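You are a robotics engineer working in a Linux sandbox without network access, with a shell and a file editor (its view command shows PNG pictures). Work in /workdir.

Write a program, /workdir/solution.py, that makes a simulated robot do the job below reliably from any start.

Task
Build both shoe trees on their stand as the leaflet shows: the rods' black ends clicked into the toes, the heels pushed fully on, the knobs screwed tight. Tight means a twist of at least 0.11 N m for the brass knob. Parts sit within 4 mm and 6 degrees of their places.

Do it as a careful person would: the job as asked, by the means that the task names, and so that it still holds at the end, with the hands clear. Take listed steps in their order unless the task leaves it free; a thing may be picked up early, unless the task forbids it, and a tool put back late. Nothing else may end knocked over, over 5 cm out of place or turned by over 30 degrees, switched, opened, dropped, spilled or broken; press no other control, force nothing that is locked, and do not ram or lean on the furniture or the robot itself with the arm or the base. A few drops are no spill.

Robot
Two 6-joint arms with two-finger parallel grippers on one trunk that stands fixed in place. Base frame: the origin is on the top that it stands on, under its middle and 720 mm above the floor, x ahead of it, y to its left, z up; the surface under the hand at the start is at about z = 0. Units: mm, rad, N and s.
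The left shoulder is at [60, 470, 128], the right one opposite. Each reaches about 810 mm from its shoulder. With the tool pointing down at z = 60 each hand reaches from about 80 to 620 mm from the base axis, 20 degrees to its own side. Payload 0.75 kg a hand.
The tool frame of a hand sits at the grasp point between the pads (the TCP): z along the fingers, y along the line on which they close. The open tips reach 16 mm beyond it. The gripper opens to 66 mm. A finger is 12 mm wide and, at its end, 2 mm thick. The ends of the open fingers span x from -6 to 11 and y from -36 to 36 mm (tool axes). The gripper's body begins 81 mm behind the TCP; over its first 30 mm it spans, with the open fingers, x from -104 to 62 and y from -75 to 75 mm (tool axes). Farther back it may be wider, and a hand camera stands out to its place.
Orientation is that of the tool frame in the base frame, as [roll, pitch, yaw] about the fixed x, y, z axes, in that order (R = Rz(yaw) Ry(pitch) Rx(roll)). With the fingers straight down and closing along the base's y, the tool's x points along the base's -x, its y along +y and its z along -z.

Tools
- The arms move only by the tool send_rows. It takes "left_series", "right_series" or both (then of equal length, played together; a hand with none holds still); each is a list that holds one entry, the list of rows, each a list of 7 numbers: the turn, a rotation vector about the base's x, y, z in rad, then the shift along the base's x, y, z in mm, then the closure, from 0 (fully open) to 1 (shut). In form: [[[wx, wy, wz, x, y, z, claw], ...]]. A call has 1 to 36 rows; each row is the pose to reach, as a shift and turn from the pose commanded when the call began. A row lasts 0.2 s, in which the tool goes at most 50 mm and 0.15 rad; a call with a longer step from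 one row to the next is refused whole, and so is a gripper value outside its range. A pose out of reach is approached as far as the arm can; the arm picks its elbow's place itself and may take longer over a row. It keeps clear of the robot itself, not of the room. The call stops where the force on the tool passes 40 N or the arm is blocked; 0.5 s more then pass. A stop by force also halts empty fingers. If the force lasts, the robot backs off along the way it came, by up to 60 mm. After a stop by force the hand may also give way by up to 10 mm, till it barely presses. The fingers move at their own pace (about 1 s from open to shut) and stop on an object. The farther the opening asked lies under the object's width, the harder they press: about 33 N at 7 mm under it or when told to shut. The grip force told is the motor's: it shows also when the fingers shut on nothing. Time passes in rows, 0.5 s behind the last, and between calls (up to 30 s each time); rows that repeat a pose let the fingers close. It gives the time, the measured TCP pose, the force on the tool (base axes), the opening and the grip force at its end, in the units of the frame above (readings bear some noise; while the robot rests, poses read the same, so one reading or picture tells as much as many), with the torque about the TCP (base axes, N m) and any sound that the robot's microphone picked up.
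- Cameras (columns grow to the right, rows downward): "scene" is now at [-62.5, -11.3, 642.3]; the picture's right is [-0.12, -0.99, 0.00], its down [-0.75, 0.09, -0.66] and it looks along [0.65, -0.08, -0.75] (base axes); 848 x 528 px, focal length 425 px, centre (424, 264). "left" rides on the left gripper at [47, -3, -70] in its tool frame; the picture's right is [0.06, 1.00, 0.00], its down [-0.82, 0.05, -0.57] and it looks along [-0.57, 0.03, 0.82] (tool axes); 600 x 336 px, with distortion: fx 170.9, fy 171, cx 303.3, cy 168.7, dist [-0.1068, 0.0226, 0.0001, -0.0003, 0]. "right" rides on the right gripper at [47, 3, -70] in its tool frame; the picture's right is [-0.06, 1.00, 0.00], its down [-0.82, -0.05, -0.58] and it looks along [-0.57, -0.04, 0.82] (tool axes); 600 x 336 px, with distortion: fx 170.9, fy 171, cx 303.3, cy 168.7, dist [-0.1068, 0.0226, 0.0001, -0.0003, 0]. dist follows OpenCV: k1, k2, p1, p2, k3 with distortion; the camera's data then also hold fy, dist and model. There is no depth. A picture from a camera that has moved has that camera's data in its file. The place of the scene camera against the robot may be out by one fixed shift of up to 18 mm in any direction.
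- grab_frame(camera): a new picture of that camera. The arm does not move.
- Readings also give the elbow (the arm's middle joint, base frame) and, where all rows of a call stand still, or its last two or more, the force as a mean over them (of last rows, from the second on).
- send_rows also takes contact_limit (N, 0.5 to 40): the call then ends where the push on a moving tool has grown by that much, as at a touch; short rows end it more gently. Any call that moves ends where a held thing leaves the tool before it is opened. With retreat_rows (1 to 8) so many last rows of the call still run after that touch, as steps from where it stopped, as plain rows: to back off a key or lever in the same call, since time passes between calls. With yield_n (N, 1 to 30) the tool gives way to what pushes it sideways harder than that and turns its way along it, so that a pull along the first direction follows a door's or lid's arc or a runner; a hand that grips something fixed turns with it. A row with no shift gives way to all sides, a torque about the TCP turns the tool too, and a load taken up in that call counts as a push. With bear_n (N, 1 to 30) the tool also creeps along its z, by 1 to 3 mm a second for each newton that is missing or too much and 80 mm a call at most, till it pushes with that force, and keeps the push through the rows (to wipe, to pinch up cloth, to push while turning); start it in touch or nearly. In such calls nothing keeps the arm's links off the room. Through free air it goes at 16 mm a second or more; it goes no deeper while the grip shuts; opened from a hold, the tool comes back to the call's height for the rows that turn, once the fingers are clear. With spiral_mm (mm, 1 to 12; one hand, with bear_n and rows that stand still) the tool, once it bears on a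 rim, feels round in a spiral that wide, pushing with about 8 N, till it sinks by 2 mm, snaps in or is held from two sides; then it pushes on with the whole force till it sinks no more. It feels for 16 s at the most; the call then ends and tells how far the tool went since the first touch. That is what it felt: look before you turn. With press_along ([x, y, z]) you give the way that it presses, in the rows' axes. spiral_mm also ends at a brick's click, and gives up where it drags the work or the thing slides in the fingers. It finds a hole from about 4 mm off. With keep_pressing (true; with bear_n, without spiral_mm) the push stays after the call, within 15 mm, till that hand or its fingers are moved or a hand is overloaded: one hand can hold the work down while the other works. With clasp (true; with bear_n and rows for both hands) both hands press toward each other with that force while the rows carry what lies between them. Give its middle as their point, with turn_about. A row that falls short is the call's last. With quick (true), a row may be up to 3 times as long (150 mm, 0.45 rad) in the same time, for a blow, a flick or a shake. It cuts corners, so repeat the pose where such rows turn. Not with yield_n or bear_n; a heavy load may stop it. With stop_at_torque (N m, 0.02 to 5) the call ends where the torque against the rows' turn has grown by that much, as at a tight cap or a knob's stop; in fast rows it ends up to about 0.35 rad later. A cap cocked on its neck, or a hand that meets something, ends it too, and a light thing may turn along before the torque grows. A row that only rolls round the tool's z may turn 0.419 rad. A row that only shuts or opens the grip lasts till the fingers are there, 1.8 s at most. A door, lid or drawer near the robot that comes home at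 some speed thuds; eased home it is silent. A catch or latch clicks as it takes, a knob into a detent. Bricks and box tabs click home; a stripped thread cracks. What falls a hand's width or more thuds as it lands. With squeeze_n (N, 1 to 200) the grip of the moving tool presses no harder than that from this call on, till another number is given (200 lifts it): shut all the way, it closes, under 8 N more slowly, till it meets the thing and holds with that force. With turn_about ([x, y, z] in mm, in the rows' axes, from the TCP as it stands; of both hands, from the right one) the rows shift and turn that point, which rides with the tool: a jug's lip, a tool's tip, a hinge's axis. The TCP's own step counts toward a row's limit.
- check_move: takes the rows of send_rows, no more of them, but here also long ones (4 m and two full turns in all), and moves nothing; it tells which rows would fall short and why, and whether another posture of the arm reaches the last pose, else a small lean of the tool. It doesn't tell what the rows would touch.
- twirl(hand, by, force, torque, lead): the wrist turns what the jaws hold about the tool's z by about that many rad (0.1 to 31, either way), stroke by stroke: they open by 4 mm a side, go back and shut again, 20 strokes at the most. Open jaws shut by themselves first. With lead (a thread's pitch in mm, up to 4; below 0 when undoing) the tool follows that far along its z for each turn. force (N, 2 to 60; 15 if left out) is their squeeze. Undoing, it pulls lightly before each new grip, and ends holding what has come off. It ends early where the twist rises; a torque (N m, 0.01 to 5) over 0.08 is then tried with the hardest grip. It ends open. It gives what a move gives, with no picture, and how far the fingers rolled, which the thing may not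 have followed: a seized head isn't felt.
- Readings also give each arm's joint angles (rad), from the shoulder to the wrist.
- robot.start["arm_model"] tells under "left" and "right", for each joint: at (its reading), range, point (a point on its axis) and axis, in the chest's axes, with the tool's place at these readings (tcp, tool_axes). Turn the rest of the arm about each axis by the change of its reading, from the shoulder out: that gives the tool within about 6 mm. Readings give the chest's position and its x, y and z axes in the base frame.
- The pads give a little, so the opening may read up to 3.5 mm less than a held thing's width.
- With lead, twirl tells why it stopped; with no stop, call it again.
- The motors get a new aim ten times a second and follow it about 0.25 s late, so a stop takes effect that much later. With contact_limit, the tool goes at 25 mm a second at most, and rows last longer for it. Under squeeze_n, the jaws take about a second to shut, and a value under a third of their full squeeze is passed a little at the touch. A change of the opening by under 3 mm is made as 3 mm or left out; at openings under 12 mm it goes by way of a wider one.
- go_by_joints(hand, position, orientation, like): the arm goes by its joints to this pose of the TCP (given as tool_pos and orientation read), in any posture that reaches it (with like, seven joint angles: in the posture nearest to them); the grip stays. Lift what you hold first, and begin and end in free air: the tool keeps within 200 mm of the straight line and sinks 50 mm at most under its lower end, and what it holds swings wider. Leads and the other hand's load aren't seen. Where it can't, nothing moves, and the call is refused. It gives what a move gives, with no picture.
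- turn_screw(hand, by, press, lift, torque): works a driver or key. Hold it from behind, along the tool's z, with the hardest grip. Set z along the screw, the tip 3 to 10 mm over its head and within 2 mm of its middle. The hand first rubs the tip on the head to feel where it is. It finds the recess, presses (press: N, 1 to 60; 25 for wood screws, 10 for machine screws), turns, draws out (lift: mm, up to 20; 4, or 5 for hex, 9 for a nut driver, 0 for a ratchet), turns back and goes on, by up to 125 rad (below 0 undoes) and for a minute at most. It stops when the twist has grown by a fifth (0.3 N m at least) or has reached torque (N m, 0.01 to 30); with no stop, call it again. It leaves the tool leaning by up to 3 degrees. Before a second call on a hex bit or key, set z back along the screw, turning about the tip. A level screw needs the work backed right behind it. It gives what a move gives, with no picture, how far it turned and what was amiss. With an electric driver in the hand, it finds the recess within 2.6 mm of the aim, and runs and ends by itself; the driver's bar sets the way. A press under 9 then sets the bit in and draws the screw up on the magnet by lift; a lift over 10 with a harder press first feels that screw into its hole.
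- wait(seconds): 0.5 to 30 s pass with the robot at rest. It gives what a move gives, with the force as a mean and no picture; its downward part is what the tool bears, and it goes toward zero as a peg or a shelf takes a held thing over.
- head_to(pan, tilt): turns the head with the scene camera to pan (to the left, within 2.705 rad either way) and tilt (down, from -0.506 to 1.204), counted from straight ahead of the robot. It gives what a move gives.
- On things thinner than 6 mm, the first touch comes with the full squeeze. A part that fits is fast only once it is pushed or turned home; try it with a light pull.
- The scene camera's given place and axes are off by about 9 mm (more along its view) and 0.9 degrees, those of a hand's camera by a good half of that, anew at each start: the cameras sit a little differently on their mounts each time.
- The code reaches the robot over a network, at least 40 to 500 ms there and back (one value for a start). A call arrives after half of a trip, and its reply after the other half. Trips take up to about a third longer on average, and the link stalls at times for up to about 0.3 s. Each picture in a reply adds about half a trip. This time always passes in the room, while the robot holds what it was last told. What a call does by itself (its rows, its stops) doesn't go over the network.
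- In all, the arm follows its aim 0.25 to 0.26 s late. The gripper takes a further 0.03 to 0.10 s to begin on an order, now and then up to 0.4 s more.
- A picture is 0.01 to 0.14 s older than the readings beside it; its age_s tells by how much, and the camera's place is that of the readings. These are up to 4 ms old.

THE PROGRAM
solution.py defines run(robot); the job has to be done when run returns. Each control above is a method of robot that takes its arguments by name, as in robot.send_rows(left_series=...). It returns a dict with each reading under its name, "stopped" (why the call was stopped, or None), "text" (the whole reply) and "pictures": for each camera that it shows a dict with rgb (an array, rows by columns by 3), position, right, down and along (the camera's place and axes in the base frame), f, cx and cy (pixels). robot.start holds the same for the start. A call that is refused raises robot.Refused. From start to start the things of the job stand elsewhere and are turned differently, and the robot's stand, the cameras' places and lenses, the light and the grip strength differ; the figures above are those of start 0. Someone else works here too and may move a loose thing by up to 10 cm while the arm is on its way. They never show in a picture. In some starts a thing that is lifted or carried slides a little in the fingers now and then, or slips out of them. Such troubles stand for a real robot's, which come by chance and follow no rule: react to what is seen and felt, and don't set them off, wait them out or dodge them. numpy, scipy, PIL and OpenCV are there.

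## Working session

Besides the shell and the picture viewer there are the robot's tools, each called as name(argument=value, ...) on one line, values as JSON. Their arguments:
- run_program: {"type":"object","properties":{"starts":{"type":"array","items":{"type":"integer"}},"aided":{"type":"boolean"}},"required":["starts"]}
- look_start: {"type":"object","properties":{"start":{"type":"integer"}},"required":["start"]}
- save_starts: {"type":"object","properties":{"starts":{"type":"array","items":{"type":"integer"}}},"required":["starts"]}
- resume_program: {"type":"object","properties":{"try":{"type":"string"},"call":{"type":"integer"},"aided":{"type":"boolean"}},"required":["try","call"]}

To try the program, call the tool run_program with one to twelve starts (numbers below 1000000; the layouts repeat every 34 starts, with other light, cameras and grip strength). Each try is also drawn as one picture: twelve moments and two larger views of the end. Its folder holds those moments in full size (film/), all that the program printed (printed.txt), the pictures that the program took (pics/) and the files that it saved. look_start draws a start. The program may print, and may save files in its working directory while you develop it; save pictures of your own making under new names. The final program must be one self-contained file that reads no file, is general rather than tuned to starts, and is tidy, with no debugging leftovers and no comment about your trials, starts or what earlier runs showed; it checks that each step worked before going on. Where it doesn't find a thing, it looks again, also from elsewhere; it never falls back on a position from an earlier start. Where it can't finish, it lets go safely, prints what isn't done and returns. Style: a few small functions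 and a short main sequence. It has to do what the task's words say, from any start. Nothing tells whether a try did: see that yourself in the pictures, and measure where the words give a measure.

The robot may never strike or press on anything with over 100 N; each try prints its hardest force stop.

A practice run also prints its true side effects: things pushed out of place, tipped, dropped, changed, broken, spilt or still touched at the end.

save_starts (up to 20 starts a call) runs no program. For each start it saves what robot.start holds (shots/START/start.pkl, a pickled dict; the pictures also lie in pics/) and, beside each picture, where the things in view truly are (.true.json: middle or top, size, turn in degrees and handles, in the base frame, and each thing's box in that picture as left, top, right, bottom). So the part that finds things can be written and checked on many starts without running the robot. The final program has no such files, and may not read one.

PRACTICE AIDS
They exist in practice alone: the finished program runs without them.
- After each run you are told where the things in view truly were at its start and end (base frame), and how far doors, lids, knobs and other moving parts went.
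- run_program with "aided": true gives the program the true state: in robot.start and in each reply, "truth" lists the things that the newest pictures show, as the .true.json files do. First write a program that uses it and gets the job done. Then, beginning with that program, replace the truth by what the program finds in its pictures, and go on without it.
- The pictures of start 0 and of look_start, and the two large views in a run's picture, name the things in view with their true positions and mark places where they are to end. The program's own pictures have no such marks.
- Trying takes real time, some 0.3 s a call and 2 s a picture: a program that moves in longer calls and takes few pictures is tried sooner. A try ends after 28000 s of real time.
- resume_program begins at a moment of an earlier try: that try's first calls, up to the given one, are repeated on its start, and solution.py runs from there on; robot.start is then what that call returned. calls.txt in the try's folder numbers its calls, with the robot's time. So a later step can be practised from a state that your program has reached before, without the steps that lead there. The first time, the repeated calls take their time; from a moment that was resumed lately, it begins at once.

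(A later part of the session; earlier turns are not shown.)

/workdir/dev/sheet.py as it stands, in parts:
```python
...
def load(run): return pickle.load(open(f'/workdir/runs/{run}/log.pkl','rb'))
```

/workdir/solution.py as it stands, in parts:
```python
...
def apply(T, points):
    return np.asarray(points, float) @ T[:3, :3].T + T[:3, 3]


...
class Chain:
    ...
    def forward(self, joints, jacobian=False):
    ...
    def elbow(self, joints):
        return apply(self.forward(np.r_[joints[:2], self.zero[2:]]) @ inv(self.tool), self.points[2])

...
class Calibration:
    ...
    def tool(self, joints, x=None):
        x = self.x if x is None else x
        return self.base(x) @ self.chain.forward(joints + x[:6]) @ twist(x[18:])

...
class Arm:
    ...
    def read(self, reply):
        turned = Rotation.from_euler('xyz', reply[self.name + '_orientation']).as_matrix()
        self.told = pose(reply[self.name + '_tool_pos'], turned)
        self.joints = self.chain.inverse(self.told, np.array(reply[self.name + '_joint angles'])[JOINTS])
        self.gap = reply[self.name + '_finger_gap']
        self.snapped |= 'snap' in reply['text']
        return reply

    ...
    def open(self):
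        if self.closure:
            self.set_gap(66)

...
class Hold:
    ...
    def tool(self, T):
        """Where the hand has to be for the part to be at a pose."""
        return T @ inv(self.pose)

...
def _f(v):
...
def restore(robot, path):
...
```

View /workdir/runs/026_start1044/film.png

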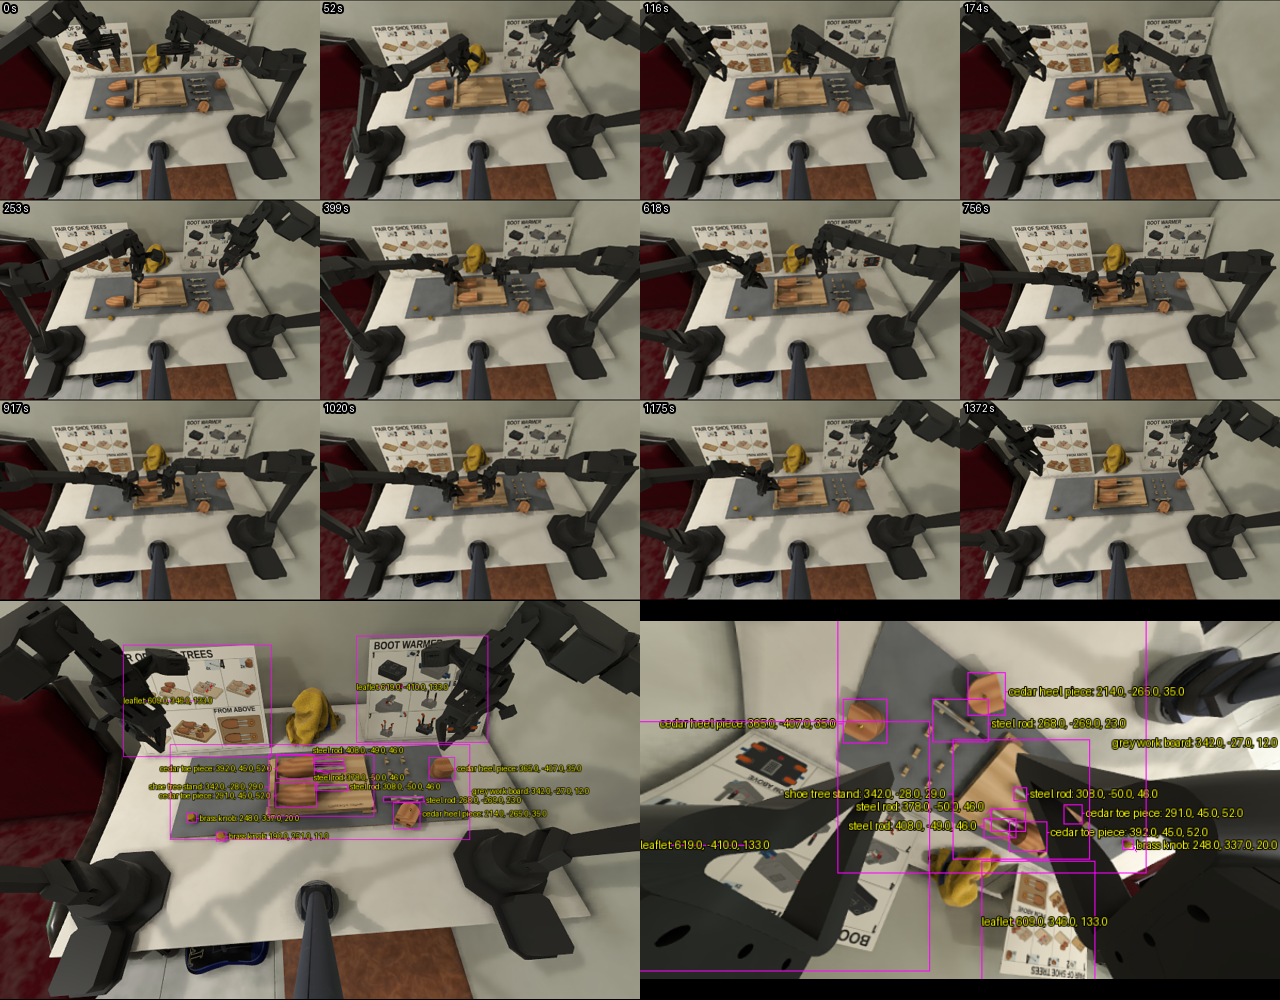

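```bash
cd /workdir; cp solution.py dev/sol_026.py; for d in runs/026_*; do echo "== $d"; grep -E "MISHAP|   ! |STOP" $d/log.txt | grep -v stop_at_torque | sed -E 's/ +/ /g' | cut -c1-150 | head -20; done
```

```text
== runs/026_start1033
== runs/026_start1034
== runs/026_start1035
== runs/026_start1037
== runs/026_start1040
540 1030s # send_rows {} STOP the right forearm leant on something, up to 39 N / stopped in row 26 (right hand): the force on the tool passed its limi
541 1031s ! the right hand was stopped on its way
541 1031s MISHAP the right hand was stopped on its way
575 1108s # send_rows {} STOP the right forearm leant on something, up to 43 N / stopped in row 25 (right hand): the force on the tool passed its limi
576 1109s ! the right hand was stopped on its way
576 1109s MISHAP the right hand was stopped on its way
610 1186s # send_rows {} STOP the right forearm leant on something, up to 45 N / stopped in row 26 (right hand): the force on the tool passed its limi
611 1188s ! the right hand was stopped on its way
611 1188s MISHAP the right hand was stopped on its way
645 1264s # send_rows {} STOP the right forearm leant on something, up to 46 N / stopped in row 25 (right hand): the force on the tool passed its limi
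646 1265s ! the right hand was stopped on its way
646 1265s MISHAP the right hand was stopped on its way
== runs/026_start1041
284 543s # send_rows {} STOP heard: snap / stopped in row 5 (right hand): the force on the tool passed its limit at 40 N (the readings are from after 
== runs/026_start1042
412 853s # send_rows {} STOP stopped in row 5 (right hand): the force on the tool passed its limit at 40 N (the readings are from after the stop); the
414 856s # send_rows {} STOP heard: snap / stopped in row 5 (right hand): the force on the tool passed its limit at 40 N (the readings are from after 
516 1084s ! the heel is not seen from near
531 1103s ! the heel is not seen from near
== runs/026_start1044
368 767s ! there is no room to take the rod
368 767s MISHAP there is no room to take the rod
396 843s ! the rod is not seen from near
396 843s ! the rod is not seen from near
403 860s ! there is no room to take the rod
403 860s MISHAP there is no room to take the rod
427 929s # send_rows {} STOP stopped in row 18 (right hand): the force on the tool passed its limit at 40 N (the readings are from after the stop) (ha
428 931s ! the right hand was stopped on its way
434 944s ! the rod is not seen from near
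441 960s ! there is no room to take the rod
441 960s MISHAP there is no room to take the rod
469 1038s ! the rod is not seen from near
469 1038s ! the rod is not seen from near
469 1038s ! the rod is not seen from near
475 1055s ! there is no room to take the rod
475 1055s MISHAP there is no room to take the rod
503 1132s ! the rod is not seen from near
510 1147s ! the rod is not seen from near
517 1164s ! there is no room to take the rod
517 1164s MISHAP there is no room to take the rod
== runs/026_start1046
290 549s # send_rows {} STOP heard: snap / stopped in row 5 (right hand): the force on the tool passed its limit at 40 N (the readings are from after 
426 827s # send_rows {} STOP stopped in row 4 (right hand): the force on the tool passed its limit at 40 N (the readings are from after the stop); the
428 831s # send_rows {} STOP heard: snap / stopped in row 5 (right hand): the force on the tool passed its limit at 40 N (the readings are from after 
== runs/026_start1049
== runs/026_start1050
96 215s # send_rows {} STOP stopped in row 7 (left hand): the held thing left the tool; the commanded pose is now the measured one []
96 215s ! the left hand was stopped on its way
96 215s MISHAP the left hand was stopped on its way
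124 267s # send_rows {} STOP stopped in row 7 (left hand): the held thing left the tool; the commanded pose is now the measured one []
124 267s ! the left hand was stopped on its way
124 267s MISHAP the left hand was stopped on its way
477 957s # send_rows {} STOP heard: snap / stopped in row 5 (right hand): the force on the tool passed its limit at 40 N (the readings are from after 
== runs/026_start1051
415 814s # send_rows {} STOP stopped in row 4 (right hand): the force on the tool passed its limit at 40 N (the readings are from after the stop); the
417 818s # send_rows {} STOP heard: snap / stopped in row 5 (right hand): the force on the tool passed its limit at 40 N (the readings are from after 
```

```bash
cd /workdir; grep -n "" runs/026_start1040/log.txt | awk '{split($1,a,":"); if (a[2]>=505 && a[2]<=548) print}' | sed -E 's/\[<.*\] ->/->/; s/ +/ /g' | cut -c1-420
```

```text
552:505 961s move right <45.6 -62.6 144.7 | h90.0 z(0.0 0.0 -)> -> None err [-0.7 0.4 -0.1 0.2 0.3 0.1] F [-15.5 -19.1 -7.2] gap 65.90
553:507 962s fit_part pic87 Heel <50.8 -82.4 32.8 | h0.7 z(0.0 -0.0 +)> arr -> Fit(0.82 n66 <50.5 -83.0 32.5 | h1.5 z(0.0 0.0 +)> [-0.3 -0.6 -0.3 -0.1 0. 0.8])
554:507 962s fit_part pic87 Heel <50.8 -77.4 32.8 | h0.7 z(0.0 -0.0 +)> arr -> Fit(0.82 n66 <50.5 -83.0 32.5 | h1.4 z(0.0 0.0 +)> [-0.3 -5.6 -0.3 -0. 0. 0.7])
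555:507 962s fit_part pic87 Heel <50.8 -87.4 32.8 | h0.7 z(0.0 -0.0 +)> arr -> Fit(0.80 n64 <50.5 -83.0 32.5 | h1.5 z(0.0 0.0 +)> [-0.3 4.4 -0.3 -0.1 0. 0.8])
556:507 962s mount_heel -> None
557:507 962s CHECKPOINT 7 call 507
558:507 962s > mount_heel -50
559:507 962s > press -50
560:507 962s > clear 
561:508 966s move right <-94.5 -258.2 290.0 | h39.1 z(0.0 0.0 -)> -> None err [ 1.3 -0.2 0. -0.4 -0. -0.1] F [ 9.5 10.4 7.8] gap 65.90
562:510 970s move left <50.7 110.4 130.4 | h-89.3 z(0.4 -45.5 -)> -> None err [-1. -0.1 -0.6 0. 0.2 -0. ] F [ -2.1 -0.1 -10.7] gap 0.00
563:512 982s move left <-86.0 305.8 290.0 | h-40.9 z(0.0 -0.0 -)> -> None err [ 0.1 -0.9 -0.6 -0.1 0.1 -0.1] F [ 1.4 0.6 -10.9] gap 0.00
564:512 982s clear -> None
565:514 987s move right <-5.1 -100.7 183.0 | h90.0 z(0.0 0.0 -)> -> None err [-0.8 0.7 0.5 0.5 0.1 -0. ] F [-12. -14.8 -6.2] gap 65.90
566:516 988s anchor <-0.6 -0.6 0.0 | h0.0 z(-0.0 -0.0 +)> -> None
567:517 989s set_gap left 0 -> gap 0.00 N 24.70
568:519 1002s move left <-50.0 107.7 110.0 | h-90.0 z(0.0 -45.0 -)> -> None err [-0.3 0.2 -0.9 0.2 0.3 -0.2] F [-0.4 3.2 5.6] gap 0.00
569:520 1004s move left <-50.0 107.7 96.6 | h-90.0 z(0.0 -45.0 -)> -> None err [ 0.2 -1. 2.8 -0.1 -0.1 -0.4] F [ 3.5 -1.3 6.7] gap 0.00
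570:521 1006s move left <-50.0 103.7 82.6 | h-90.0 z(0.0 -45.0 -)> 8 -> None err [ 0.8 -0.1 1.2 -0.3 -0.3 0.3] F [ 2.9 -0.8 5.9] gap 0.00
571:523 1009s press -> None
572:523 1009s > find [right] Heel [ -50. -116. 54.6]
573:524 1009s sightings pic89 Heel -> [<-109.5 -441.5 0.0 | h-0.0 z(0.0 0.0 +)>]
574:524 1009s > examine right Heel <-109.5 -441.5 0.0 | h-0.0 z(0.0 0.0 +)>
575:526 1016s move right <-114.1 -490.4 119.5 | h91.4 z(-0.0 0.0 -)> -> None err [ 1.4 -1.5 2.4 -0.2 -0.5 -0. ] F [1.2 0.2 6.2] gap 65.90
576:528 1017s sightings pic90 Heel -> [<-110.3 -430.0 -0.0 | h-0.0 z(0.0 0.0 +)> <-135.8 588.1 0.0 | h-0.0 z(0.0 0.0 +)>]
577:528 1017s best Fit(0.93 n74 <-110.4 -433.0 6.0 | h24.1 z(0.8 -13.3 +)> [-0.2 -0.5 0.7 0.6 0.3 -0.3])
578:528 1017s fit_part pic90 Heel <-110.4 -433.0 6.0 | h24.1 z(0.8 -13.3 +)> arr -> Fit(0.94 n75 <-110.4 -433.0 6.0 | h24.1 z(0.8 -13.3 +)> [-0. -0. 0. 0. 0. -0.])
579:528 1017s recognise pic90 Heel <-110.3 -430.0 -0.0 | h-0.0 z(0.0 0.0 +)> -> <-110.4 -433.0 6.0 | h24.1 z(0.8 -13.3 +)>
580:528 1017s sightings pic90 Heel -> [<-135.8 588.1 0.0 | h-0.0 z(0.0 0.0 +)>]
581:528 1017s sightings pic90 Knob -> []
582:528 1017s examine -> <-110.4 -433.0 6.0 | h24.1 z(0.8 -13.3 +)>
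583:528 1017s find -> [right <-110.4 -433.0 6.0 | h24.1 z(0.8 -13.3 +)>]
584:529 1017s # check right hand would fall short: row 19, 20 (row 19: the arm would meet the robot's body; short by 5.0 mm and 0.0 
585:530 1017s # check right hand would fall short: row 19, 20 (row 19: the arm would meet the robot's body; short by 5.0 mm and 0.0 
586:531 1017s # check right hand would fall short: row 19, 20 (row 19: the arm would meet the robot's body; short by 6.0 mm and 0.0 
587:532 1017s # check right hand would fall short: row 20 (row 20: the arm would meet the robot's body; short by 17.0 mm and 0.0 rad
588:533 1017s # check right hand would fall short: row 19, 20 (row 19: the arm would meet the robot's body; short by 6.0 mm and 0.0 
589:534 1017s # check right hand would fall short: row 19, 20 (row 19: the arm would meet the robot's body; short by 15.0 mm and 0.0
590:535 1017s # check right hand would fall short: row 20 (row 20: the arm would meet the robot's body; short by 12.0 mm and 0.0 rad
591:536 1017s # check right hand would fall short: row 19, 20 (row 19: the arm would meet the robot's body; short by 10.0 mm and 0.0
592:537 1017s choose right Heel <-110.4 -433.0 6.0 | h24.1 z(0.8 -13.3 +)> -> [<-0.0 2.6 37.4 | h90.0 z(0.0 30.0 -)> <-50.0 -118.0 32.6 | h-0.0 z(0.0 0.0 +)>]
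593:537 1017s > take right Heel <-110.4 -433.0 6.0 | h24.1 z(0.8 -13.3 +)> <-0.0 2.6 37.4 | h90.0 z(0.0 30.0 -)>
594:538 1022s set_gap right 66 -> gap 65.90 N 0.10
595:539 1024s move right <-40.4 -513.2 125.0 | h91.3 z(0.3 -0.1 -)> -> None err [ 0.2 -0.4 -0.3 -0. 0. -0. ] F [-10.7 4.2 -3.3] gap 65.90
596:540 1030s # send_rows {} STOP the right forearm leant on something, up to 39 N / stopped in row 26 (right hand): the force on the tool passed its limit at 40 N (the readings are from after the stop); the commanded pose is now the measured one ['the right forearm leant on something, up to 39 N', 'hardest press of base, trunk or arm so far']
597:541 1031s ! the right hand was stopped on its way
598:541 1031s MISHAP the right hand was stopped on its way
599:541 1031s > clear 
600:543 1043s move right <-94.0 -257.6 290.0 | h39.1 z(0.0 0.0 -)> -> None err [ 0.3 -0.5 3. -1.2 0.2 0.4] F [-8.1 -7.2 -9.6] gap 65.90
601:545 1048s move left <-48.4 110.2 130.5 | h-88.5 z(1.5 -45.7 -)> -> None err [ 2. 0.1 8.9 -1.1 -0.9 0.3] F [-0.7 -1.8 -9.9] gap 0.00
602:547 1060s move left <-85.4 306.4 290.0 | h-40.9 z(0.0 -0.0 -)> -> None err [ 3.8 -3.1 1.3 1.2 -0.3 -0.1] F [ 1.4 1. -10.3] gap 0.00
603:547 1060s clear -> None
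604:547 1060s > mount_heel -50
605:547 1060s > press -50
606:547 1060s > clear 
607:547 1060s clear -> None
```

```bash
cd /workdir; grep -n "" runs/026_start1040/log.txt | awk '{split($1,a,":"); if (a[2]>=646 && a[2]<=700) print}' | grep -E "choose|move|recognise|put down|take" | sed -E 's/\[<.*\] ->/->/; s/ +/ /g' | cut -c1-220
```

```text
730:648 1277s move right <-93.1 -258.2 290.0 | h39.2 z(0.0 0.0 -)> -> None err [-0.2 0.1 -0.2 -1. 1.3 0.3] F [ -7.7 -9.6 -10.8] gap 65.90
731:650 1282s move left <-49.8 112.5 130.1 | h-89.6 z(0.6 -46.0 -)> -> None err [ 2.1 0.7 2.1 -0.5 -0.2 -0.1] F [ 3.5 -2. -7.9] gap 0.00
732:652 1295s move left <-85.0 305.8 290.0 | h-40.8 z(0.0 -0.0 -)> -> None err [ 2.6 -4.1 -0.2 1. -0.4 -0.6] F [ 2.2 0.6 -7.8] gap 0.00
738:654 1299s move right <-5.1 -100.7 183.0 | h90.0 z(0.0 0.0 -)> -> None err [ 0.7 0.7 0.7 0.2 -0.7 -0.3] F [-11.4 -16.5 -6.5] gap 65.90
741:659 1315s move left <-50.0 107.7 110.0 | h-90.0 z(0.0 -45.0 -)> -> None err [ 0.3 4.9 -0.8 0.2 0.5 0.8] F [-0.2 3. 6.4] gap 0.00
742:660 1316s move left <-50.0 107.7 96.6 | h-90.0 z(0.0 -45.0 -)> -> None err [ 0.5 0.8 1.7 0. -0.2 0.7] F [ 2.7 -1.6 6.6] gap 0.00
743:661 1318s move left <-50.0 103.7 82.6 | h-90.0 z(0.0 -45.0 -)> 8 -> None err [ 0.8 -0.1 2.8 -0.3 -0.3 0.2] F [-2.6 5.4 4.6] gap 0.00
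748:666 1328s move right <-113.6 -490.9 119.5 | h91.3 z(-0.0 0.0 -)> -> None err [ 1.6 1.9 0.1 -0.1 -1.4 -0.3] F [1.4 0.4 5.5] gap 65.90
752:668 1329s recognise pic102 Heel <-110.1 -431.0 0.0 | h-0.0 z(0.0 0.0 +)> -> <-109.6 -434.0 6.2 | h23.2 z(-0.5 -13.4 +)>
769:681 1329s choose right Heel <-109.6 -434.0 6.2 | h23.2 z(-0.5 -13.4 +)> -> [<3.0 0.0 38.0 | h-0.0 z(0.0 0.0 -)> <-50.0 -118.0 32.6 | h-0.0 z(0.0 0.0 +)>]
770:681 1329s > take right Heel <-109.6 -434.0 6.2 | h23.2 z(-0.5 -13.4 +)> <3.0 0.0 38.0 | h-0.0 z(0.0 0.0 -)>
772:683 1338s move right <-38.8 -509.1 125.0 | h91.1 z(1.2 0.1 -)> -> None err [-0.8 -0.1 0.2 -0.2 -0.8 -0. ] F [-12.9 2.4 -3.1] gap 65.90
773:684 1343s move right <-30.6 -459.1 125.0 | h23.2 z(0.5 13.4 -)> -> None err [ 0.8 0.2 0.4 -0. 1.1 0.1] F [-13.5 2.4 -5.2] gap 65.90
774:685 1345s move right <-107.7 -454.4 125.0 | h23.2 z(0.5 13.4 -)> -> None err [ 0.6 0.6 0.6 -0.2 0.2 0.1] F [13.4 -1.8 1.7] gap 65.90
775:686 1347s move right <-107.7 -454.4 96.9 | h23.2 z(0.5 13.4 -)> -> None err [ 0.7 -0.8 0.9 -0.1 -0.2 -0.3] F [2.1 0.3 7. ] gap 65.90
777:689 1350s move right <-108.0 -447.4 66.8 | h23.2 z(0.5 13.4 -)> 10 -> None err [ 0.7 0.4 1. -0.3 -0.1 0.2] F [0.9 0.1 8.9] gap 65.90
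779:692 1353s move right <-108.1 -444.3 53.1 | h23.2 z(0.5 13.4 -)> 10 -> None err [-0.5 0.1 0.7 -0.2 -0.1 -0.1] F [ 0.5 -1.4 9. ] gap 65.90
780:693 1355s move right <-108.0 -441.9 43.4 | h23.2 z(0.5 13.4 -)> 10 -> None err [-0.8 -0.5 0.2 -0.2 0.1 -0. ] F [ 0.5 -1.4 8.1] gap 65.90
784:696 1357s take -> 
785:697 1360s move right <-109.0 -441.7 115.1 | h23.2 z(0.5 13.5 -)> -> None err [-0.9 -0. -2.5 0.5 0.7 0.2] F [ 3.2 -0.1 -11.3] gap 50.60
786:698 1362s move right <-30.2 -440.7 115.1 | h23.2 z(0.5 13.5 -)> -> None err [ 0.3 -0.7 -0.3 0.3 0.2 -0. ] F [-13.8 0.6 -3.1] gap 50.60
787:699 1369s move right <-47.8 -118.0 105.4 | h0.0 z(0.0 0.0 -)> -> None err [ 0.3 -5.4 -0.6 -0.1 1.8 0.2] F [ -9. -13.7 -2.3] gap 50.60
```

View /workdir/runs/026_start1040/film.png

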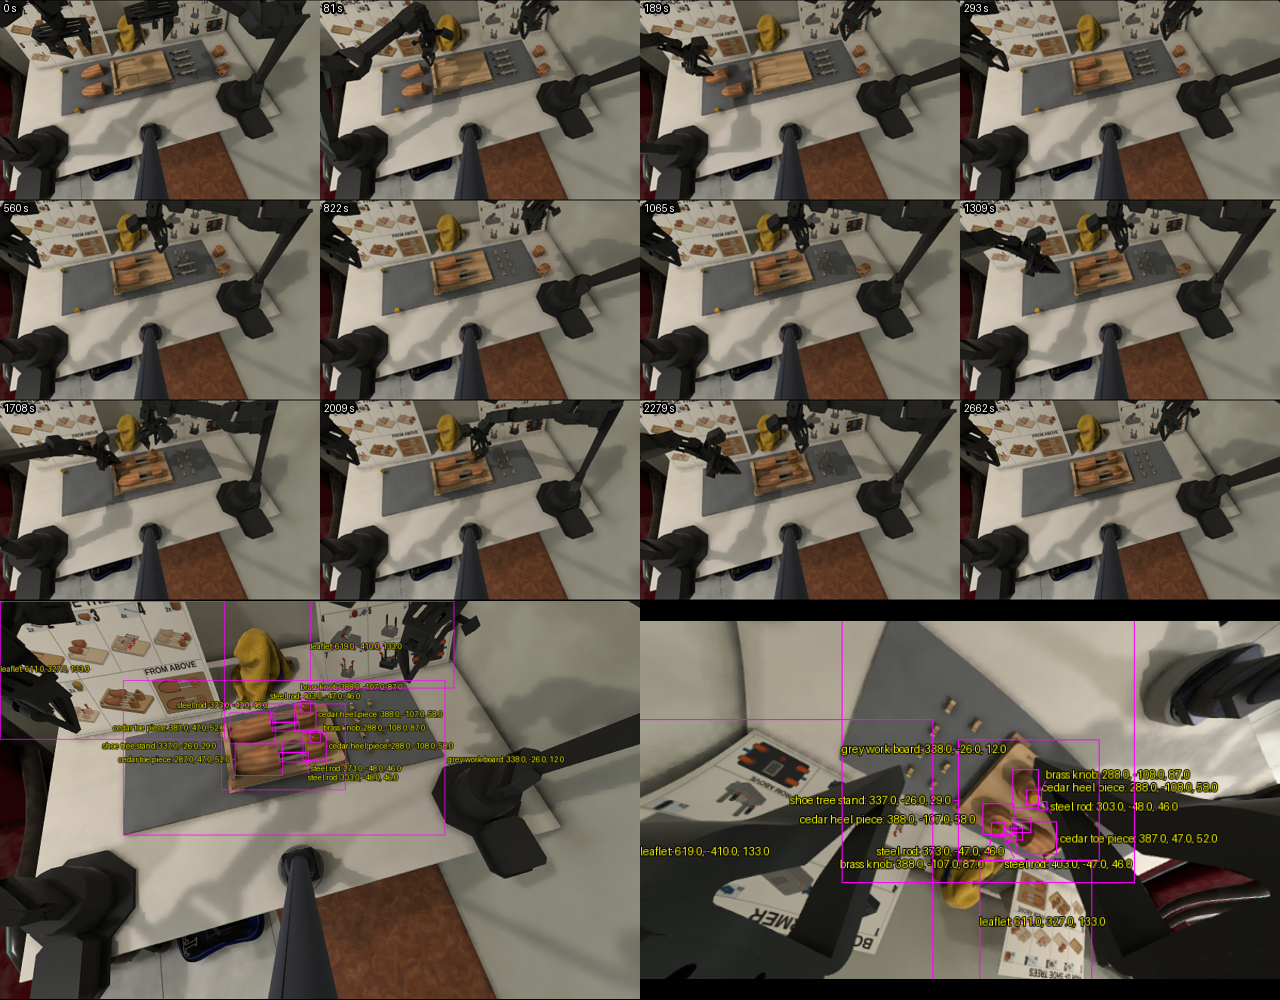

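```bash
cd /tmp/w; cat > t3.py <<'EOF'
import sys,time,glob
exec(open('/workdir/solution.py').read())
class R:
    Refused=RuntimeError
    def check_move(s,**k): return dict(text='ok')
for d in sorted(glob.glob('/workdir/runs/026_*'))+sorted(glob.glob('/workdir/runs/024_*')):
    cps=sorted(glob.glob(d+'/cp_*.pkl'))
    b=restore(R(),d+'/cp_12.pkl'); arm=b.right; ch=arm.chain
    S=[s for s in _pk.load(open(d+'/sends.pkl','rb')) if s['arm']=='right']
    def wr(q): return apply(arm.base,apply(ch.forward(q+arm.calibration.x[:6])@inv(ch.tool),ch.points[4]))
    W=np.array([wr(s['q']) for s in S]); k=W[:,1].argsort()[:3]
    print(d[-13:],'shoulder',apply(arm.base,ch.shoulder),[ (S[i]['call'],W[i].round().tolist(),'LEANT' if 'leant' in S[i]['text'] else '') for i in k])
    for s in S:
        if 'leant' in s['text']: print('   leant',s['call'],wr(s['q']),'elbow',apply(arm.base,ch.elbow(s['q'])),_f(arm.calibration.tool(s['q'])),s['q'],[l for l in s['text'].split('\n') if 'hardest press' in l])
print(apply(inv(ch.tool),ch.points))
EOF
python t3.py; grep -l "leant" /workdir/runs/0{2,1}*/log.txt
```

```text
026_start1033 shoulder [-287.9 -445.2  130. ] [(540, [-51.0, -497.0, 294.0], ''), (539, [-42.0, -496.0, 322.0], ''), (543, [-52.0, -491.0, 263.0], '')]
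026_start1034 shoulder [-291.9 -445.3  129.4] [(511, [-41.0, -464.0, 332.0], ''), (517, [-19.0, -464.0, 324.0], ''), (524, [-18.0, -464.0, 248.0], '')]
026_start1035 shoulder [-280.  -449.6  129. ] [(552, [-68.0, -508.0, 314.0], ''), (551, [-25.0, -506.0, 315.0], ''), (553, [-71.0, -504.0, 291.0], '')]
026_start1037 shoulder [-295.  -446.1  130.1] [(441, [-4.0, -382.0, 329.0], ''), (437, [-4.0, -381.0, 329.0], ''), (449, [46.0, -379.0, 255.0], '')]
026_start1040 shoulder [-281.4 -446.6  129.4] [(576, [1.0, -596.0, 297.0], 'LEANT'), (541, [7.0, -596.0, 293.0], 'LEANT'), (611, [4.0, -596.0, 295.0], 'LEANT')]
   leant 541 [   7.5 -596.3  292.8] elbow [-230.6 -473.4  429.8] <-35.1 -479.6 136.4 | h115.3 z(-12.3 35.8 -)> [-0.5 -0.   2.1  0.4  1.6 -2.6] ['hardest press of base, trunk or arm so far: 39 N']
   leant 576 [   0.8 -596.4  297. ] elbow [-237.4 -470.5  431.1] <-34.7 -482.3 137.0 | h112.7 z(-10.3 34.9 -)> [-0.5 -0.   2.1  0.4  1.6 -2.6] ['hardest press of base, trunk or arm so far: 43 N']
   leant 611 [   4.4 -596.3  294.8] elbow [-233.8 -472.1  430.4] <-34.1 -479.9 137.2 | h114.9 z(-11.2 35.7 -)> [-0.5 -0.   2.1  0.4  1.6 -2.6] ['hardest press of base, trunk or arm so far: 45 N']
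   leant 646 [   0.  -596.2  295.7] elbow [-237.5 -470.5  431.1] <-35.1 -480.8 136.5 | h113.2 z(-10.2 35.3 -)> [-0.5 -0.   2.1  0.4  1.6 -2.6] ['hardest press of base, trunk or arm so far: 46 N']
026_start1041 shoulder [-300.7 -444.3  129.7] [(527, [35.0, -488.0, 324.0], ''), (528, [36.0, -485.0, 296.0], ''), (531, [40.0, -483.0, 265.0], '')]
026_start1042 shoulder [-281.2 -446.5  128.9] [(527, [-34.0, -494.0, 407.0], ''), (570, [-3.0, -472.0, 322.0], ''), (584, [3.0, -471.0, 304.0], '')]
026_start1044 shoulder [-284.5 -443.5  128.4] [(465, [-64.0, -516.0, 321.0], ''), (575, [-61.0, -514.0, 317.0], ''), (541, [-60.0, -514.0, 317.0], '')]
026_start1046 shoulder [-283.7 -496.3  129.3] [(549, [-62.0, -495.0, 322.0], ''), (550, [-61.0, -493.0, 292.0], ''), (553, [-59.0, -489.0, 263.0], '')]
026_start1049 shoulder [-276.6 -497.3  129.7] [(532, [49.0, -510.0, 319.0], ''), (533, [48.0, -509.0, 290.0], ''), (536, [49.0, -501.0, 259.0], '')]
026_start1050 shoulder [-290.8 -447.7  130.8] [(593, [17.0, -480.0, 324.0], ''), (594, [19.0, -480.0, 294.0], ''), (601, [17.0, -478.0, 237.0], '')]
026_start1051 shoulder [-287.9 -450.2  129.1] [(523, [-50.0, -524.0, 324.0], ''), (522, [-114.0, -504.0, 321.0], ''), (518, [-114.0, -503.0, 322.0], '')]
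s/024_start38 shoulder [-280.5 -449.5  126.4] [(600, [21.0, -405.0, 324.0], ''), (606, [22.0, -404.0, 246.0], ''), (599, [-42.0, -404.0, 331.0], '')]
s/024_start40 shoulder [-282.7 -396.1  129.8] [(448, [-110.0, -369.0, 328.0], ''), (452, [-53.0, -369.0, 311.0], ''), (439, [-109.0, -369.0, 329.0], '')]
s/024_start41 shoulder [-284.3 -442.5  130. ] [(474, [-99.0, -403.0, 323.0], ''), (470, [-98.0, -403.0, 323.0], ''), (475, [-39.0, -390.0, 327.0], '')]
s/024_start42 shoulder [-278.5 -443.1  128.4] [(513, [-32.0, -491.0, 327.0], ''), (519, [-32.0, -489.0, 325.0], ''), (514, [-74.0, -482.0, 322.0], '')]
s/024_start43 shoulder [-279.5 -447.2  128.6] [(444, [26.0, -431.0, 323.0], ''), (441, [27.0, -431.0, 324.0], ''), (451, [61.0, -429.0, 246.0], '')]
s/024_start44 shoulder [-290.2 -447.2  129.2] [(470, [-42.0, -445.0, 325.0], ''), (469, [-90.0, -445.0, 321.0], ''), (466, [-89.0, -444.0, 321.0], '')]
s/024_start46 shoulder [-286.4 -446.2  129.4] [(455, [-65.0, -499.0, 292.0], ''), (454, [-67.0, -497.0, 319.0], ''), (457, [-66.0, -491.0, 263.0], '')]
s/024_start52 shoulder [-289.8 -493.3  128.1] [(477, [-140.0, -510.0, 287.0], ''), (476, [-142.0, -510.0, 318.0], ''), (479, [-136.0, -501.0, 255.0], '')]
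s/024_start53 shoulder [-278.8 -496.   129. ] [(529, [-44.0, -472.0, 306.0], ''), (532, [-44.0, -472.0, 305.0], ''), (534, [-30.0, -472.0, 324.0], '')]
s/024_start57 shoulder [-278.7 -496.3  129.2] [(454, [-83.0, -491.0, 294.0], ''), (453, [-83.0, -491.0, 321.0], ''), (456, [-85.0, -484.0, 264.0], '')]
s/024_start62 shoulder [-276.9 -494.8  130.4] [(474, [-98.0, -411.0, 329.0], ''), (471, [-97.0, -411.0, 330.0], ''), (480, [-45.0, -397.0, 257.0], '')]
s/024_start66 shoulder [-281.9 -444.3  129.8] [(479, [-122.0, -382.0, 323.0], ''), (482, [-123.0, -382.0, 272.0], ''), (485, [-124.0, -382.0, 247.0], '')]
[[ 267.4 -334.3  174.1]
 [ 267.8 -334.8  126.1]
 [ 184.6 -231.  -149.4]
 [  61.4  -76.9 -182.9]
 [  -0.1    0.  -199.7]
 [  -0.1    0.   -95. ]]
/workdir/runs/026_start1040/log.txt
```

```bash
cd /workdir; grep -n "" runs/026_start1044/log.txt | awk '{split($1,a,":"); if ((a[2]>=358 && a[2]<=369)||(a[2]>=385 && a[2]<=442)) print}' | grep -v -E "move left|set_gap|clear|press" | sed -E 's/\[<.*\] ->/->/; s/ +/ /g' | cut -c1-330
```

```text
407:358 747s move right <-30.5 -99.6 100.0 | h89.2 z(25.4 20.7 -)> -> None err [-0.2 0.2 -0.8 0.3 0.1 -0.4] F [-0.3 -1. -9.8] gap 65.80
408:359 752s move right <-46.1 -19.4 100.0 | h90.0 z(0.0 15.0 -)> -> None err [-0.8 0.6 -2.4 0. 0.4 0.4] F [-10.3 -14. -3.1] gap 65.80
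409:360 754s move right <-46.1 -19.4 76.6 | h90.0 z(0.0 15.0 -)> -> None err [-0.7 0.4 0.9 0.1 -0.1 0.5] F [2.8 3.5 7.3] gap 65.80
410:362 755s fit_part pic67 SeatedToe <-50.0 13.0 26.6 | h-0.0 z(0.0 0.0 +)> arr -> Fit(0.78 n64 <-50.9 13.6 26.6 | h0.1 z(0.0 0.0 +)> [-0.9 0.6 -0. -0. 0. 0.1])
411:362 755s fit_part pic67 SeatedToe <-50.0 17.0 26.6 | h-0.0 z(0.0 0.0 +)> arr -> Fit(0.78 n64 <-50.9 13.7 26.6 | h0.1 z(0.0 0.0 +)> [-0.9 -3.3 -0. -0. 0. 0.1])
412:362 755s ROD Fit(0.07 n6 <-67.2 13.6 46.9 | h3.0 z(-24.9 -1.3 +)> [-1.4 -0. 0. 0.1 0. 2.9]) Fit(0.08 n7 <-67.1 13.6 47.0 | h2.3 z(-24.8 -4.5 +)> [-1.2 -0. 0.1 -0.1 -0. 2.2])
413:362 755s > insert_rod <-65.9 13.6 46.9 | h0.1 z(-25.0 -0.0 +)>
414:362 755s > find [right] Rod [-65.86 -200 0]
415:363 755s sightings pic68 Rod -> [<-73.7 -204.0 23.0 | h3.0 z(0.0 0.0 +)> <-178.0 -588.6 23.0 | h84.0 z(0.0 0.0 +)>]
416:363 755s > examine right Rod <-73.7 -204.0 23.0 | h3.0 z(0.0 0.0 +)>
417:365 760s move right <-47.1 -19.2 125.0 | h90.5 z(-0.2 15.0 -)> -> None err [ 0.1 0.3 -0.3 0.1 -0. -0.1] F [ 1.3 -1.6 -9.3] gap 65.80
418:366 766s move right <-53.9 -254.3 123.6 | h3.0 z(0.0 0.0 -)> -> None err [ 0.3 0.8 0.1 -0. 0.2 0.5] F [10.9 10. 0.5] gap 65.80
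419:368 767s sightings pic69 Rod -> [<-73.7 -202.0 23.0 | h3.0 z(0.0 0.0 +)>]
420:368 767s best Fit(0.99 n76 <-74.4 -203.1 22.9 | h-0.0 z(-0.0 0.0 +)> [-0.2 1. -0.1 -0. -0. -0.4])
421:368 767s fit_part pic69 Rod <-74.4 -203.1 22.9 | h-0.0 z(-0.0 0.0 +)> arr -> Fit(0.83 n75 <-74.4 -203.1 22.8 | h-0.0 z(-0.0 0.0 +)> [ 0. -0. -0.1 -0. -0. -0. ])
422:368 767s recognise pic69 Rod <-73.7 -202.0 23.0 | h3.0 z(0.0 0.0 +)> -> <-74.4 -203.1 22.9 | h-0.0 z(-0.0 0.0 +)>
423:368 767s sightings pic69 Heel -> [<-121.5 -237.8 9.0 | h-0.0 z(0.0 0.0 +)>]
424:368 767s sightings pic69 Knob -> []
425:368 767s examine -> <-74.4 -203.1 22.9 | h-0.0 z(-0.0 0.0 +)>
426:368 767s find -> [right <-74.4 -203.1 22.9 | h-0.0 z(-0.0 0.0 +)>]
427:368 767s ! there is no room to take the rod
428:368 767s MISHAP there is no room to take the rod
430:369 773s move right <-93.4 -256.1 290.0 | h39.4 z(0.0 0.0 -)> -> None err [-0.6 -0.5 0.3 -0.1 0. -0.3] F [ -5.9 -6.9 -11.5] gap 65.80
445:385 823s move right <-46.1 -19.4 100.0 | h90.0 z(0.0 15.0 -)> -> None err [ 0.1 -0.6 -1.2 0. -0. 0. ] F [3.2 3.2 5.9] gap 65.80
446:386 824s move right <-46.1 -19.4 76.6 | h90.0 z(0.0 15.0 -)> -> None err [-0.3 0.2 1.2 0.2 -0.1 0.1] F [3.2 2.8 5.7] gap 65.80
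447:388 826s fit_part pic71 SeatedToe <-50.0 13.0 26.6 | h-0.0 z(0.0 0.0 +)> arr -> Fit(0.78 n65 <-51.0 14.4 26.7 | h-0.3 z(0.0 0.0 +)> [-0.8 1.4 0.1 -0. 0. -0.3])
448:388 826s fit_part pic71 SeatedToe <-50.0 17.0 26.6 | h-0.0 z(0.0 0.0 +)> arr -> Fit(0.77 n64 <-51.0 14.5 26.7 | h-0.2 z(-0.0 0.0 +)> [-0.8 -2.5 0.1 -0. -0. -0.2])
449:388 826s ROD Fit(0.07 n6 <-65.6 14.4 47.0 | h1.6 z(-25.0 -0.8 +)> [ 0.4 0. -0. 0.1 -0. 2. ]) Fit(0.06 n5 <-65.8 14.4 47.0 | h2.0 z(-24.8 -4.5 +)> [ 0.2 0. 0. 0. -0. 2.4])
450:388 826s > insert_rod <-66.0 14.4 47.0 | h-0.3 z(-25.0 0.1 +)>
451:388 826s > find [right] Rod [-66.01 -200 0]
452:389 826s sightings pic72 Rod -> [<-74.0 -204.0 23.0 | h-0.0 z(0.0 0.0 +)> <-178.0 -588.6 23.0 | h84.0 z(0.0 0.0 +)> <73.0 232.6 23.0 | h93.0 z(0.0 0.0 +)>]
453:389 826s > examine right Rod <-178.0 -588.6 23.0 | h84.0 z(0.0 0.0 +)>
454:391 831s move right <-46.6 -19.3 125.0 | h90.1 z(-0.1 15.2 -)> -> None err [ 0.5 -0.6 0.4 -0.3 -0.3 -0.2] F [-0.3 -1.5 -9.2] gap 65.80
455:392 838s move right <-73.0 -574.9 125.0 | h84.0 z(-2.0 -19.9 -)> -> None err [ 0.4 -0.3 0.6 0.4 -0.3 0.3] F [-10.2 3.4 -3.8] gap 65.80
456:393 840s move right <-121.8 -543.8 125.0 | h84.0 z(-2.0 -19.9 -)> -> None err [-0.6 0.4 0.5 0.3 -0.2 -0.4] F [11.3 -4.2 1.5] gap 65.80
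457:394 842s move right <-121.8 -543.8 111.7 | h84.0 z(-2.0 -19.9 -)> -> None err [-0.2 0.2 0.4 -0. -0.2 0.1] F [-0.7 -0.5 7.7] gap 65.80
458:396 843s sightings pic73 Rod -> []
459:396 843s ! the rod is not seen from near
460:396 843s > examine right Rod <73.0 232.6 23.0 | h93.0 z(0.0 0.0 +)>
461:396 843s ! the rod is not seen from near
462:396 843s > examine right Rod <-74.0 -204.0 23.0 | h-0.0 z(0.0 0.0 +)>
463:398 847s move right <-122.2 -543.5 125.0 | h84.1 z(-1.9 -19.9 -)> -> None err [-0.6 0.4 -0.6 0.1 0.3 -0.3] F [ 1.9 -2.9 -10.3] gap 65.80
464:399 849s move right <-73.0 -574.9 125.0 | h84.1 z(-1.9 -19.9 -)> -> None err [0.1 0.4 0.5 0.1 0.2 0. ] F [-10. 5.2 -1.9] gap 65.80
465:401 859s move right <-56.9 -255.2 123.6 | h-0.0 z(0.0 0.0 -)> -> None err [-1.2 0.4 -0.9 -0.5 0. 0.3] F [-7.9 -7.1 -2.8] gap 65.80
466:403 860s sightings pic74 Rod -> [<-73.7 -202.0 23.0 | h3.0 z(0.0 0.0 +)> <-17.1 -230.9 23.0 | h96.0 z(0.0 0.0 +)>]
467:403 860s best Fit(1.04 n80 <-74.1 -202.6 22.9 | h0.1 z(0.0 0.0 +)> [-0.2 1. -0.1 -0. 0. -0.4])
468:403 860s fit_part pic74 Rod <-74.1 -202.6 22.9 | h0.1 z(0.0 0.0 +)> arr -> Fit(0.89 n80 <-74.0 -202.6 22.7 | h0.1 z(0.0 0.0 +)> [ 0. -0. -0.2 -0. 0. -0. ])
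469:403 860s recognise pic74 Rod <-73.7 -202.0 23.0 | h3.0 z(0.0 0.0 +)> -> <-74.1 -202.6 22.9 | h0.1 z(0.0 0.0 +)>
470:403 860s sightings pic74 Heel -> [<-123.2 -237.5 9.0 | h-0.0 z(0.0 0.0 +)>]
471:403 860s sightings pic74 Knob -> []
472:403 860s examine -> <-74.1 -202.6 22.9 | h0.1 z(0.0 0.0 +)>
473:403 860s find -> [right <-74.1 -202.6 22.9 | h0.1 z(0.0 0.0 +)>]
474:403 860s ! there is no room to take the rod
475:403 860s MISHAP there is no room to take the rod
477:404 867s move right <-92.9 -255.3 290.0 | h39.4 z(0.0 0.0 -)> -> None err [ 0.4 0.8 -1.7 -0.1 0.1 0. ] F [ -7.4 -6.6 -11.7] gap 65.80
481:408 884s > fit_rod -50 -15
485:410 889s move right <4.3 -99.2 178.7 | h90.0 z(0.0 0.0 -)> -> None err [ 1.4 -0.7 -0.6 -0.2 -0.3 -0.3] F [-11. -14.4 -4.9] gap 65.80
486:412 890s anchor <-0.1 -0.4 -0.0 | h0.0 z(-0.0 0.0 +)> -> None
492:420 916s move right <-46.1 -19.4 100.0 | h90.0 z(0.0 15.0 -)> -> None err [ 0.7 0.5 0.2 -0.1 -0.3 -0. ] F [2.5 1.7 6.4] gap 65.80
493:421 917s move right <-46.1 -19.4 76.6 | h90.0 z(0.0 15.0 -)> -> None err [ 1.1 0.3 0.2 0.1 -0.1 0. ] F [1.1 3.9 6.7] gap 65.80
494:423 918s fit_part pic76 SeatedToe <-50.0 13.0 26.6 | h-0.0 z(0.0 0.0 +)> arr -> Fit(0.80 n66 <-51.2 14.3 26.6 | h-0.2 z(0.0 -0.0 +)> [-1.1 1.3 0. 0. 0. -0.2])
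495:423 918s fit_part pic76 SeatedToe <-50.0 17.0 26.6 | h-0.0 z(0.0 0.0 +)> arr -> Fit(0.80 n66 <-51.2 14.5 26.5 | h-0.2 z(-0.0 -0.0 +)> [-1.1 -2.5 -0. 0. -0. -0.2])
496:423 918s ROD Fit(0.23 n11 <-65.6 14.4 49.8 | h6.9 z(-27.1 43.4 +)> [ 0.7 0. 2.9 -52.6 0. 5.1]) Fit(0.07 n6 <-66.4 14.4 46.9 | h2.9 z(-24.7 -5.0 +)> [-0.2 -0. 0. 0.1 -0. 3.1])
497:423 918s > insert_rod <-66.2 14.4 46.9 | h-0.2 z(-25.0 0.1 +)>
498:423 918s > find [right] Rod [-66.25 -200 0]
499:424 918s sightings pic77 Rod -> [<-73.7 -204.0 23.0 | h3.0 z(0.0 0.0 +)> <-178.0 -588.6 23.0 | h84.0 z(0.0 0.0 +)> <-17.3 159.0 23.0 | h-147.0 z(0.0 0.0 +)>]
500:424 918s > examine right Rod <-17.3 159.0 23.0 | h-147.0 z(0.0 0.0 +)>
501:426 924s move right <-45.3 -19.4 125.0 | h90.0 z(-0.0 15.1 -)> -> None err [ 0.1 -0.9 0.4 -0.1 0.3 -0. ] F [ 0. -1.5 -8.5] gap 65.80
502:427 929s # send_rows {} STOP stopped in row 18 (right hand): the force on the tool passed its limit at 40 N (the readings are from after the stop) (hand on the other arm); the commanded pose is now the measured one []
503:428 931s ! the right hand was stopped on its way
504:428 931s > examine right Rod <-178.0 -588.6 23.0 | h84.0 z(0.0 0.0 +)>
505:430 939s move right <-73.4 -574.8 125.0 | h84.0 z(-2.0 -19.9 -)> -> None err [-0.9 0.9 17.6 1.2 -2.3 0.3] F [-9.8 5.2 -2.8] gap 65.80
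506:431 941s move right <-121.8 -543.8 125.0 | h84.0 z(-2.0 -19.9 -)> -> None err [ 0.4 -1.7 3.9 -0.4 -0.2 -0.1] F [11. -5.4 1.6] gap 65.80
507:432 943s move right <-121.8 -543.8 111.7 | h84.0 z(-2.0 -19.9 -)> -> None err [-1.1 0.5 1.3 -0.2 -0.2 0.3] F [ 0.6 -0.8 7.8] gap 65.80
508:434 944s sightings pic78 Rod -> []
509:434 944s ! the rod is not seen from near
510:434 944s > examine right Rod <-73.7 -204.0 23.0 | h3.0 z(0.0 0.0 +)>
511:436 947s move right <-123.1 -543.2 125.0 | h84.3 z(-1.7 -20.0 -)> -> None err [ 0.1 0.4 -0.4 0.2 0.3 -0.1] F [ 1.9 -0.2 -9.2] gap 65.80
512:437 949s move right <-73.5 -575.1 125.0 | h84.3 z(-1.7 -20.0 -)> -> None err [-0.2 2. -1.8 0.2 0.3 -0. ] F [-9.8 5.2 -2.4] gap 65.80
513:439 959s move right <-53.9 -254.3 123.6 | h3.0 z(0.0 0.0 -)> -> None err [-2.2 -3. -3.5 -3.2 -0.6 -1.2] F [-8.2 -8.7 -4.6] gap 65.80
514:441 960s sightings pic79 Rod -> [<-74.3 -202.0 23.0 | h-3.0 z(0.0 0.0 +)> <-17.1 -230.9 23.0 | h96.0 z(0.0 0.0 +)>]
515:441 960s best Fit(1.07 n83 <-74.3 -202.6 22.9 | h0.1 z(-0.0 0.0 +)> [-0.2 0.9 -0.1 -0. -0. -0.4])
516:441 960s fit_part pic79 Rod <-74.3 -202.6 22.9 | h0.1 z(-0.0 0.0 +)> arr -> Fit(0.92 n83 <-74.3 -202.6 22.8 | h0.1 z(-0.0 0.0 +)> [ 0. -0. -0.1 -0. -0. -0. ])
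517:441 960s recognise pic79 Rod <-74.3 -202.0 23.0 | h-3.0 z(0.0 0.0 +)> -> <-74.3 -202.6 22.9 | h0.1 z(-0.0 0.0 +)>
518:441 960s sightings pic79 Heel -> [<-121.3 -237.3 9.0 | h-0.0 z(0.0 0.0 +)>]
519:441 960s sightings pic79 Knob -> []
520:441 960s examine -> <-74.3 -202.6 22.9 | h0.1 z(-0.0 0.0 +)>
521:441 960s find -> [right <-74.3 -202.6 22.9 | h0.1 z(-0.0 0.0 +)>]
522:441 960s ! there is no room to take the rod
523:441 960s MISHAP there is no room to take the rod
525:442 967s move right <-92.9 -254.9 290.0 | h39.4 z(0.0 0.0 -)> -> None err [ 4.8 5.1 -2.5 -0.4 -0.6 -0.6] F [ -6.8 -8.3 -12. ] gap 65.80
```

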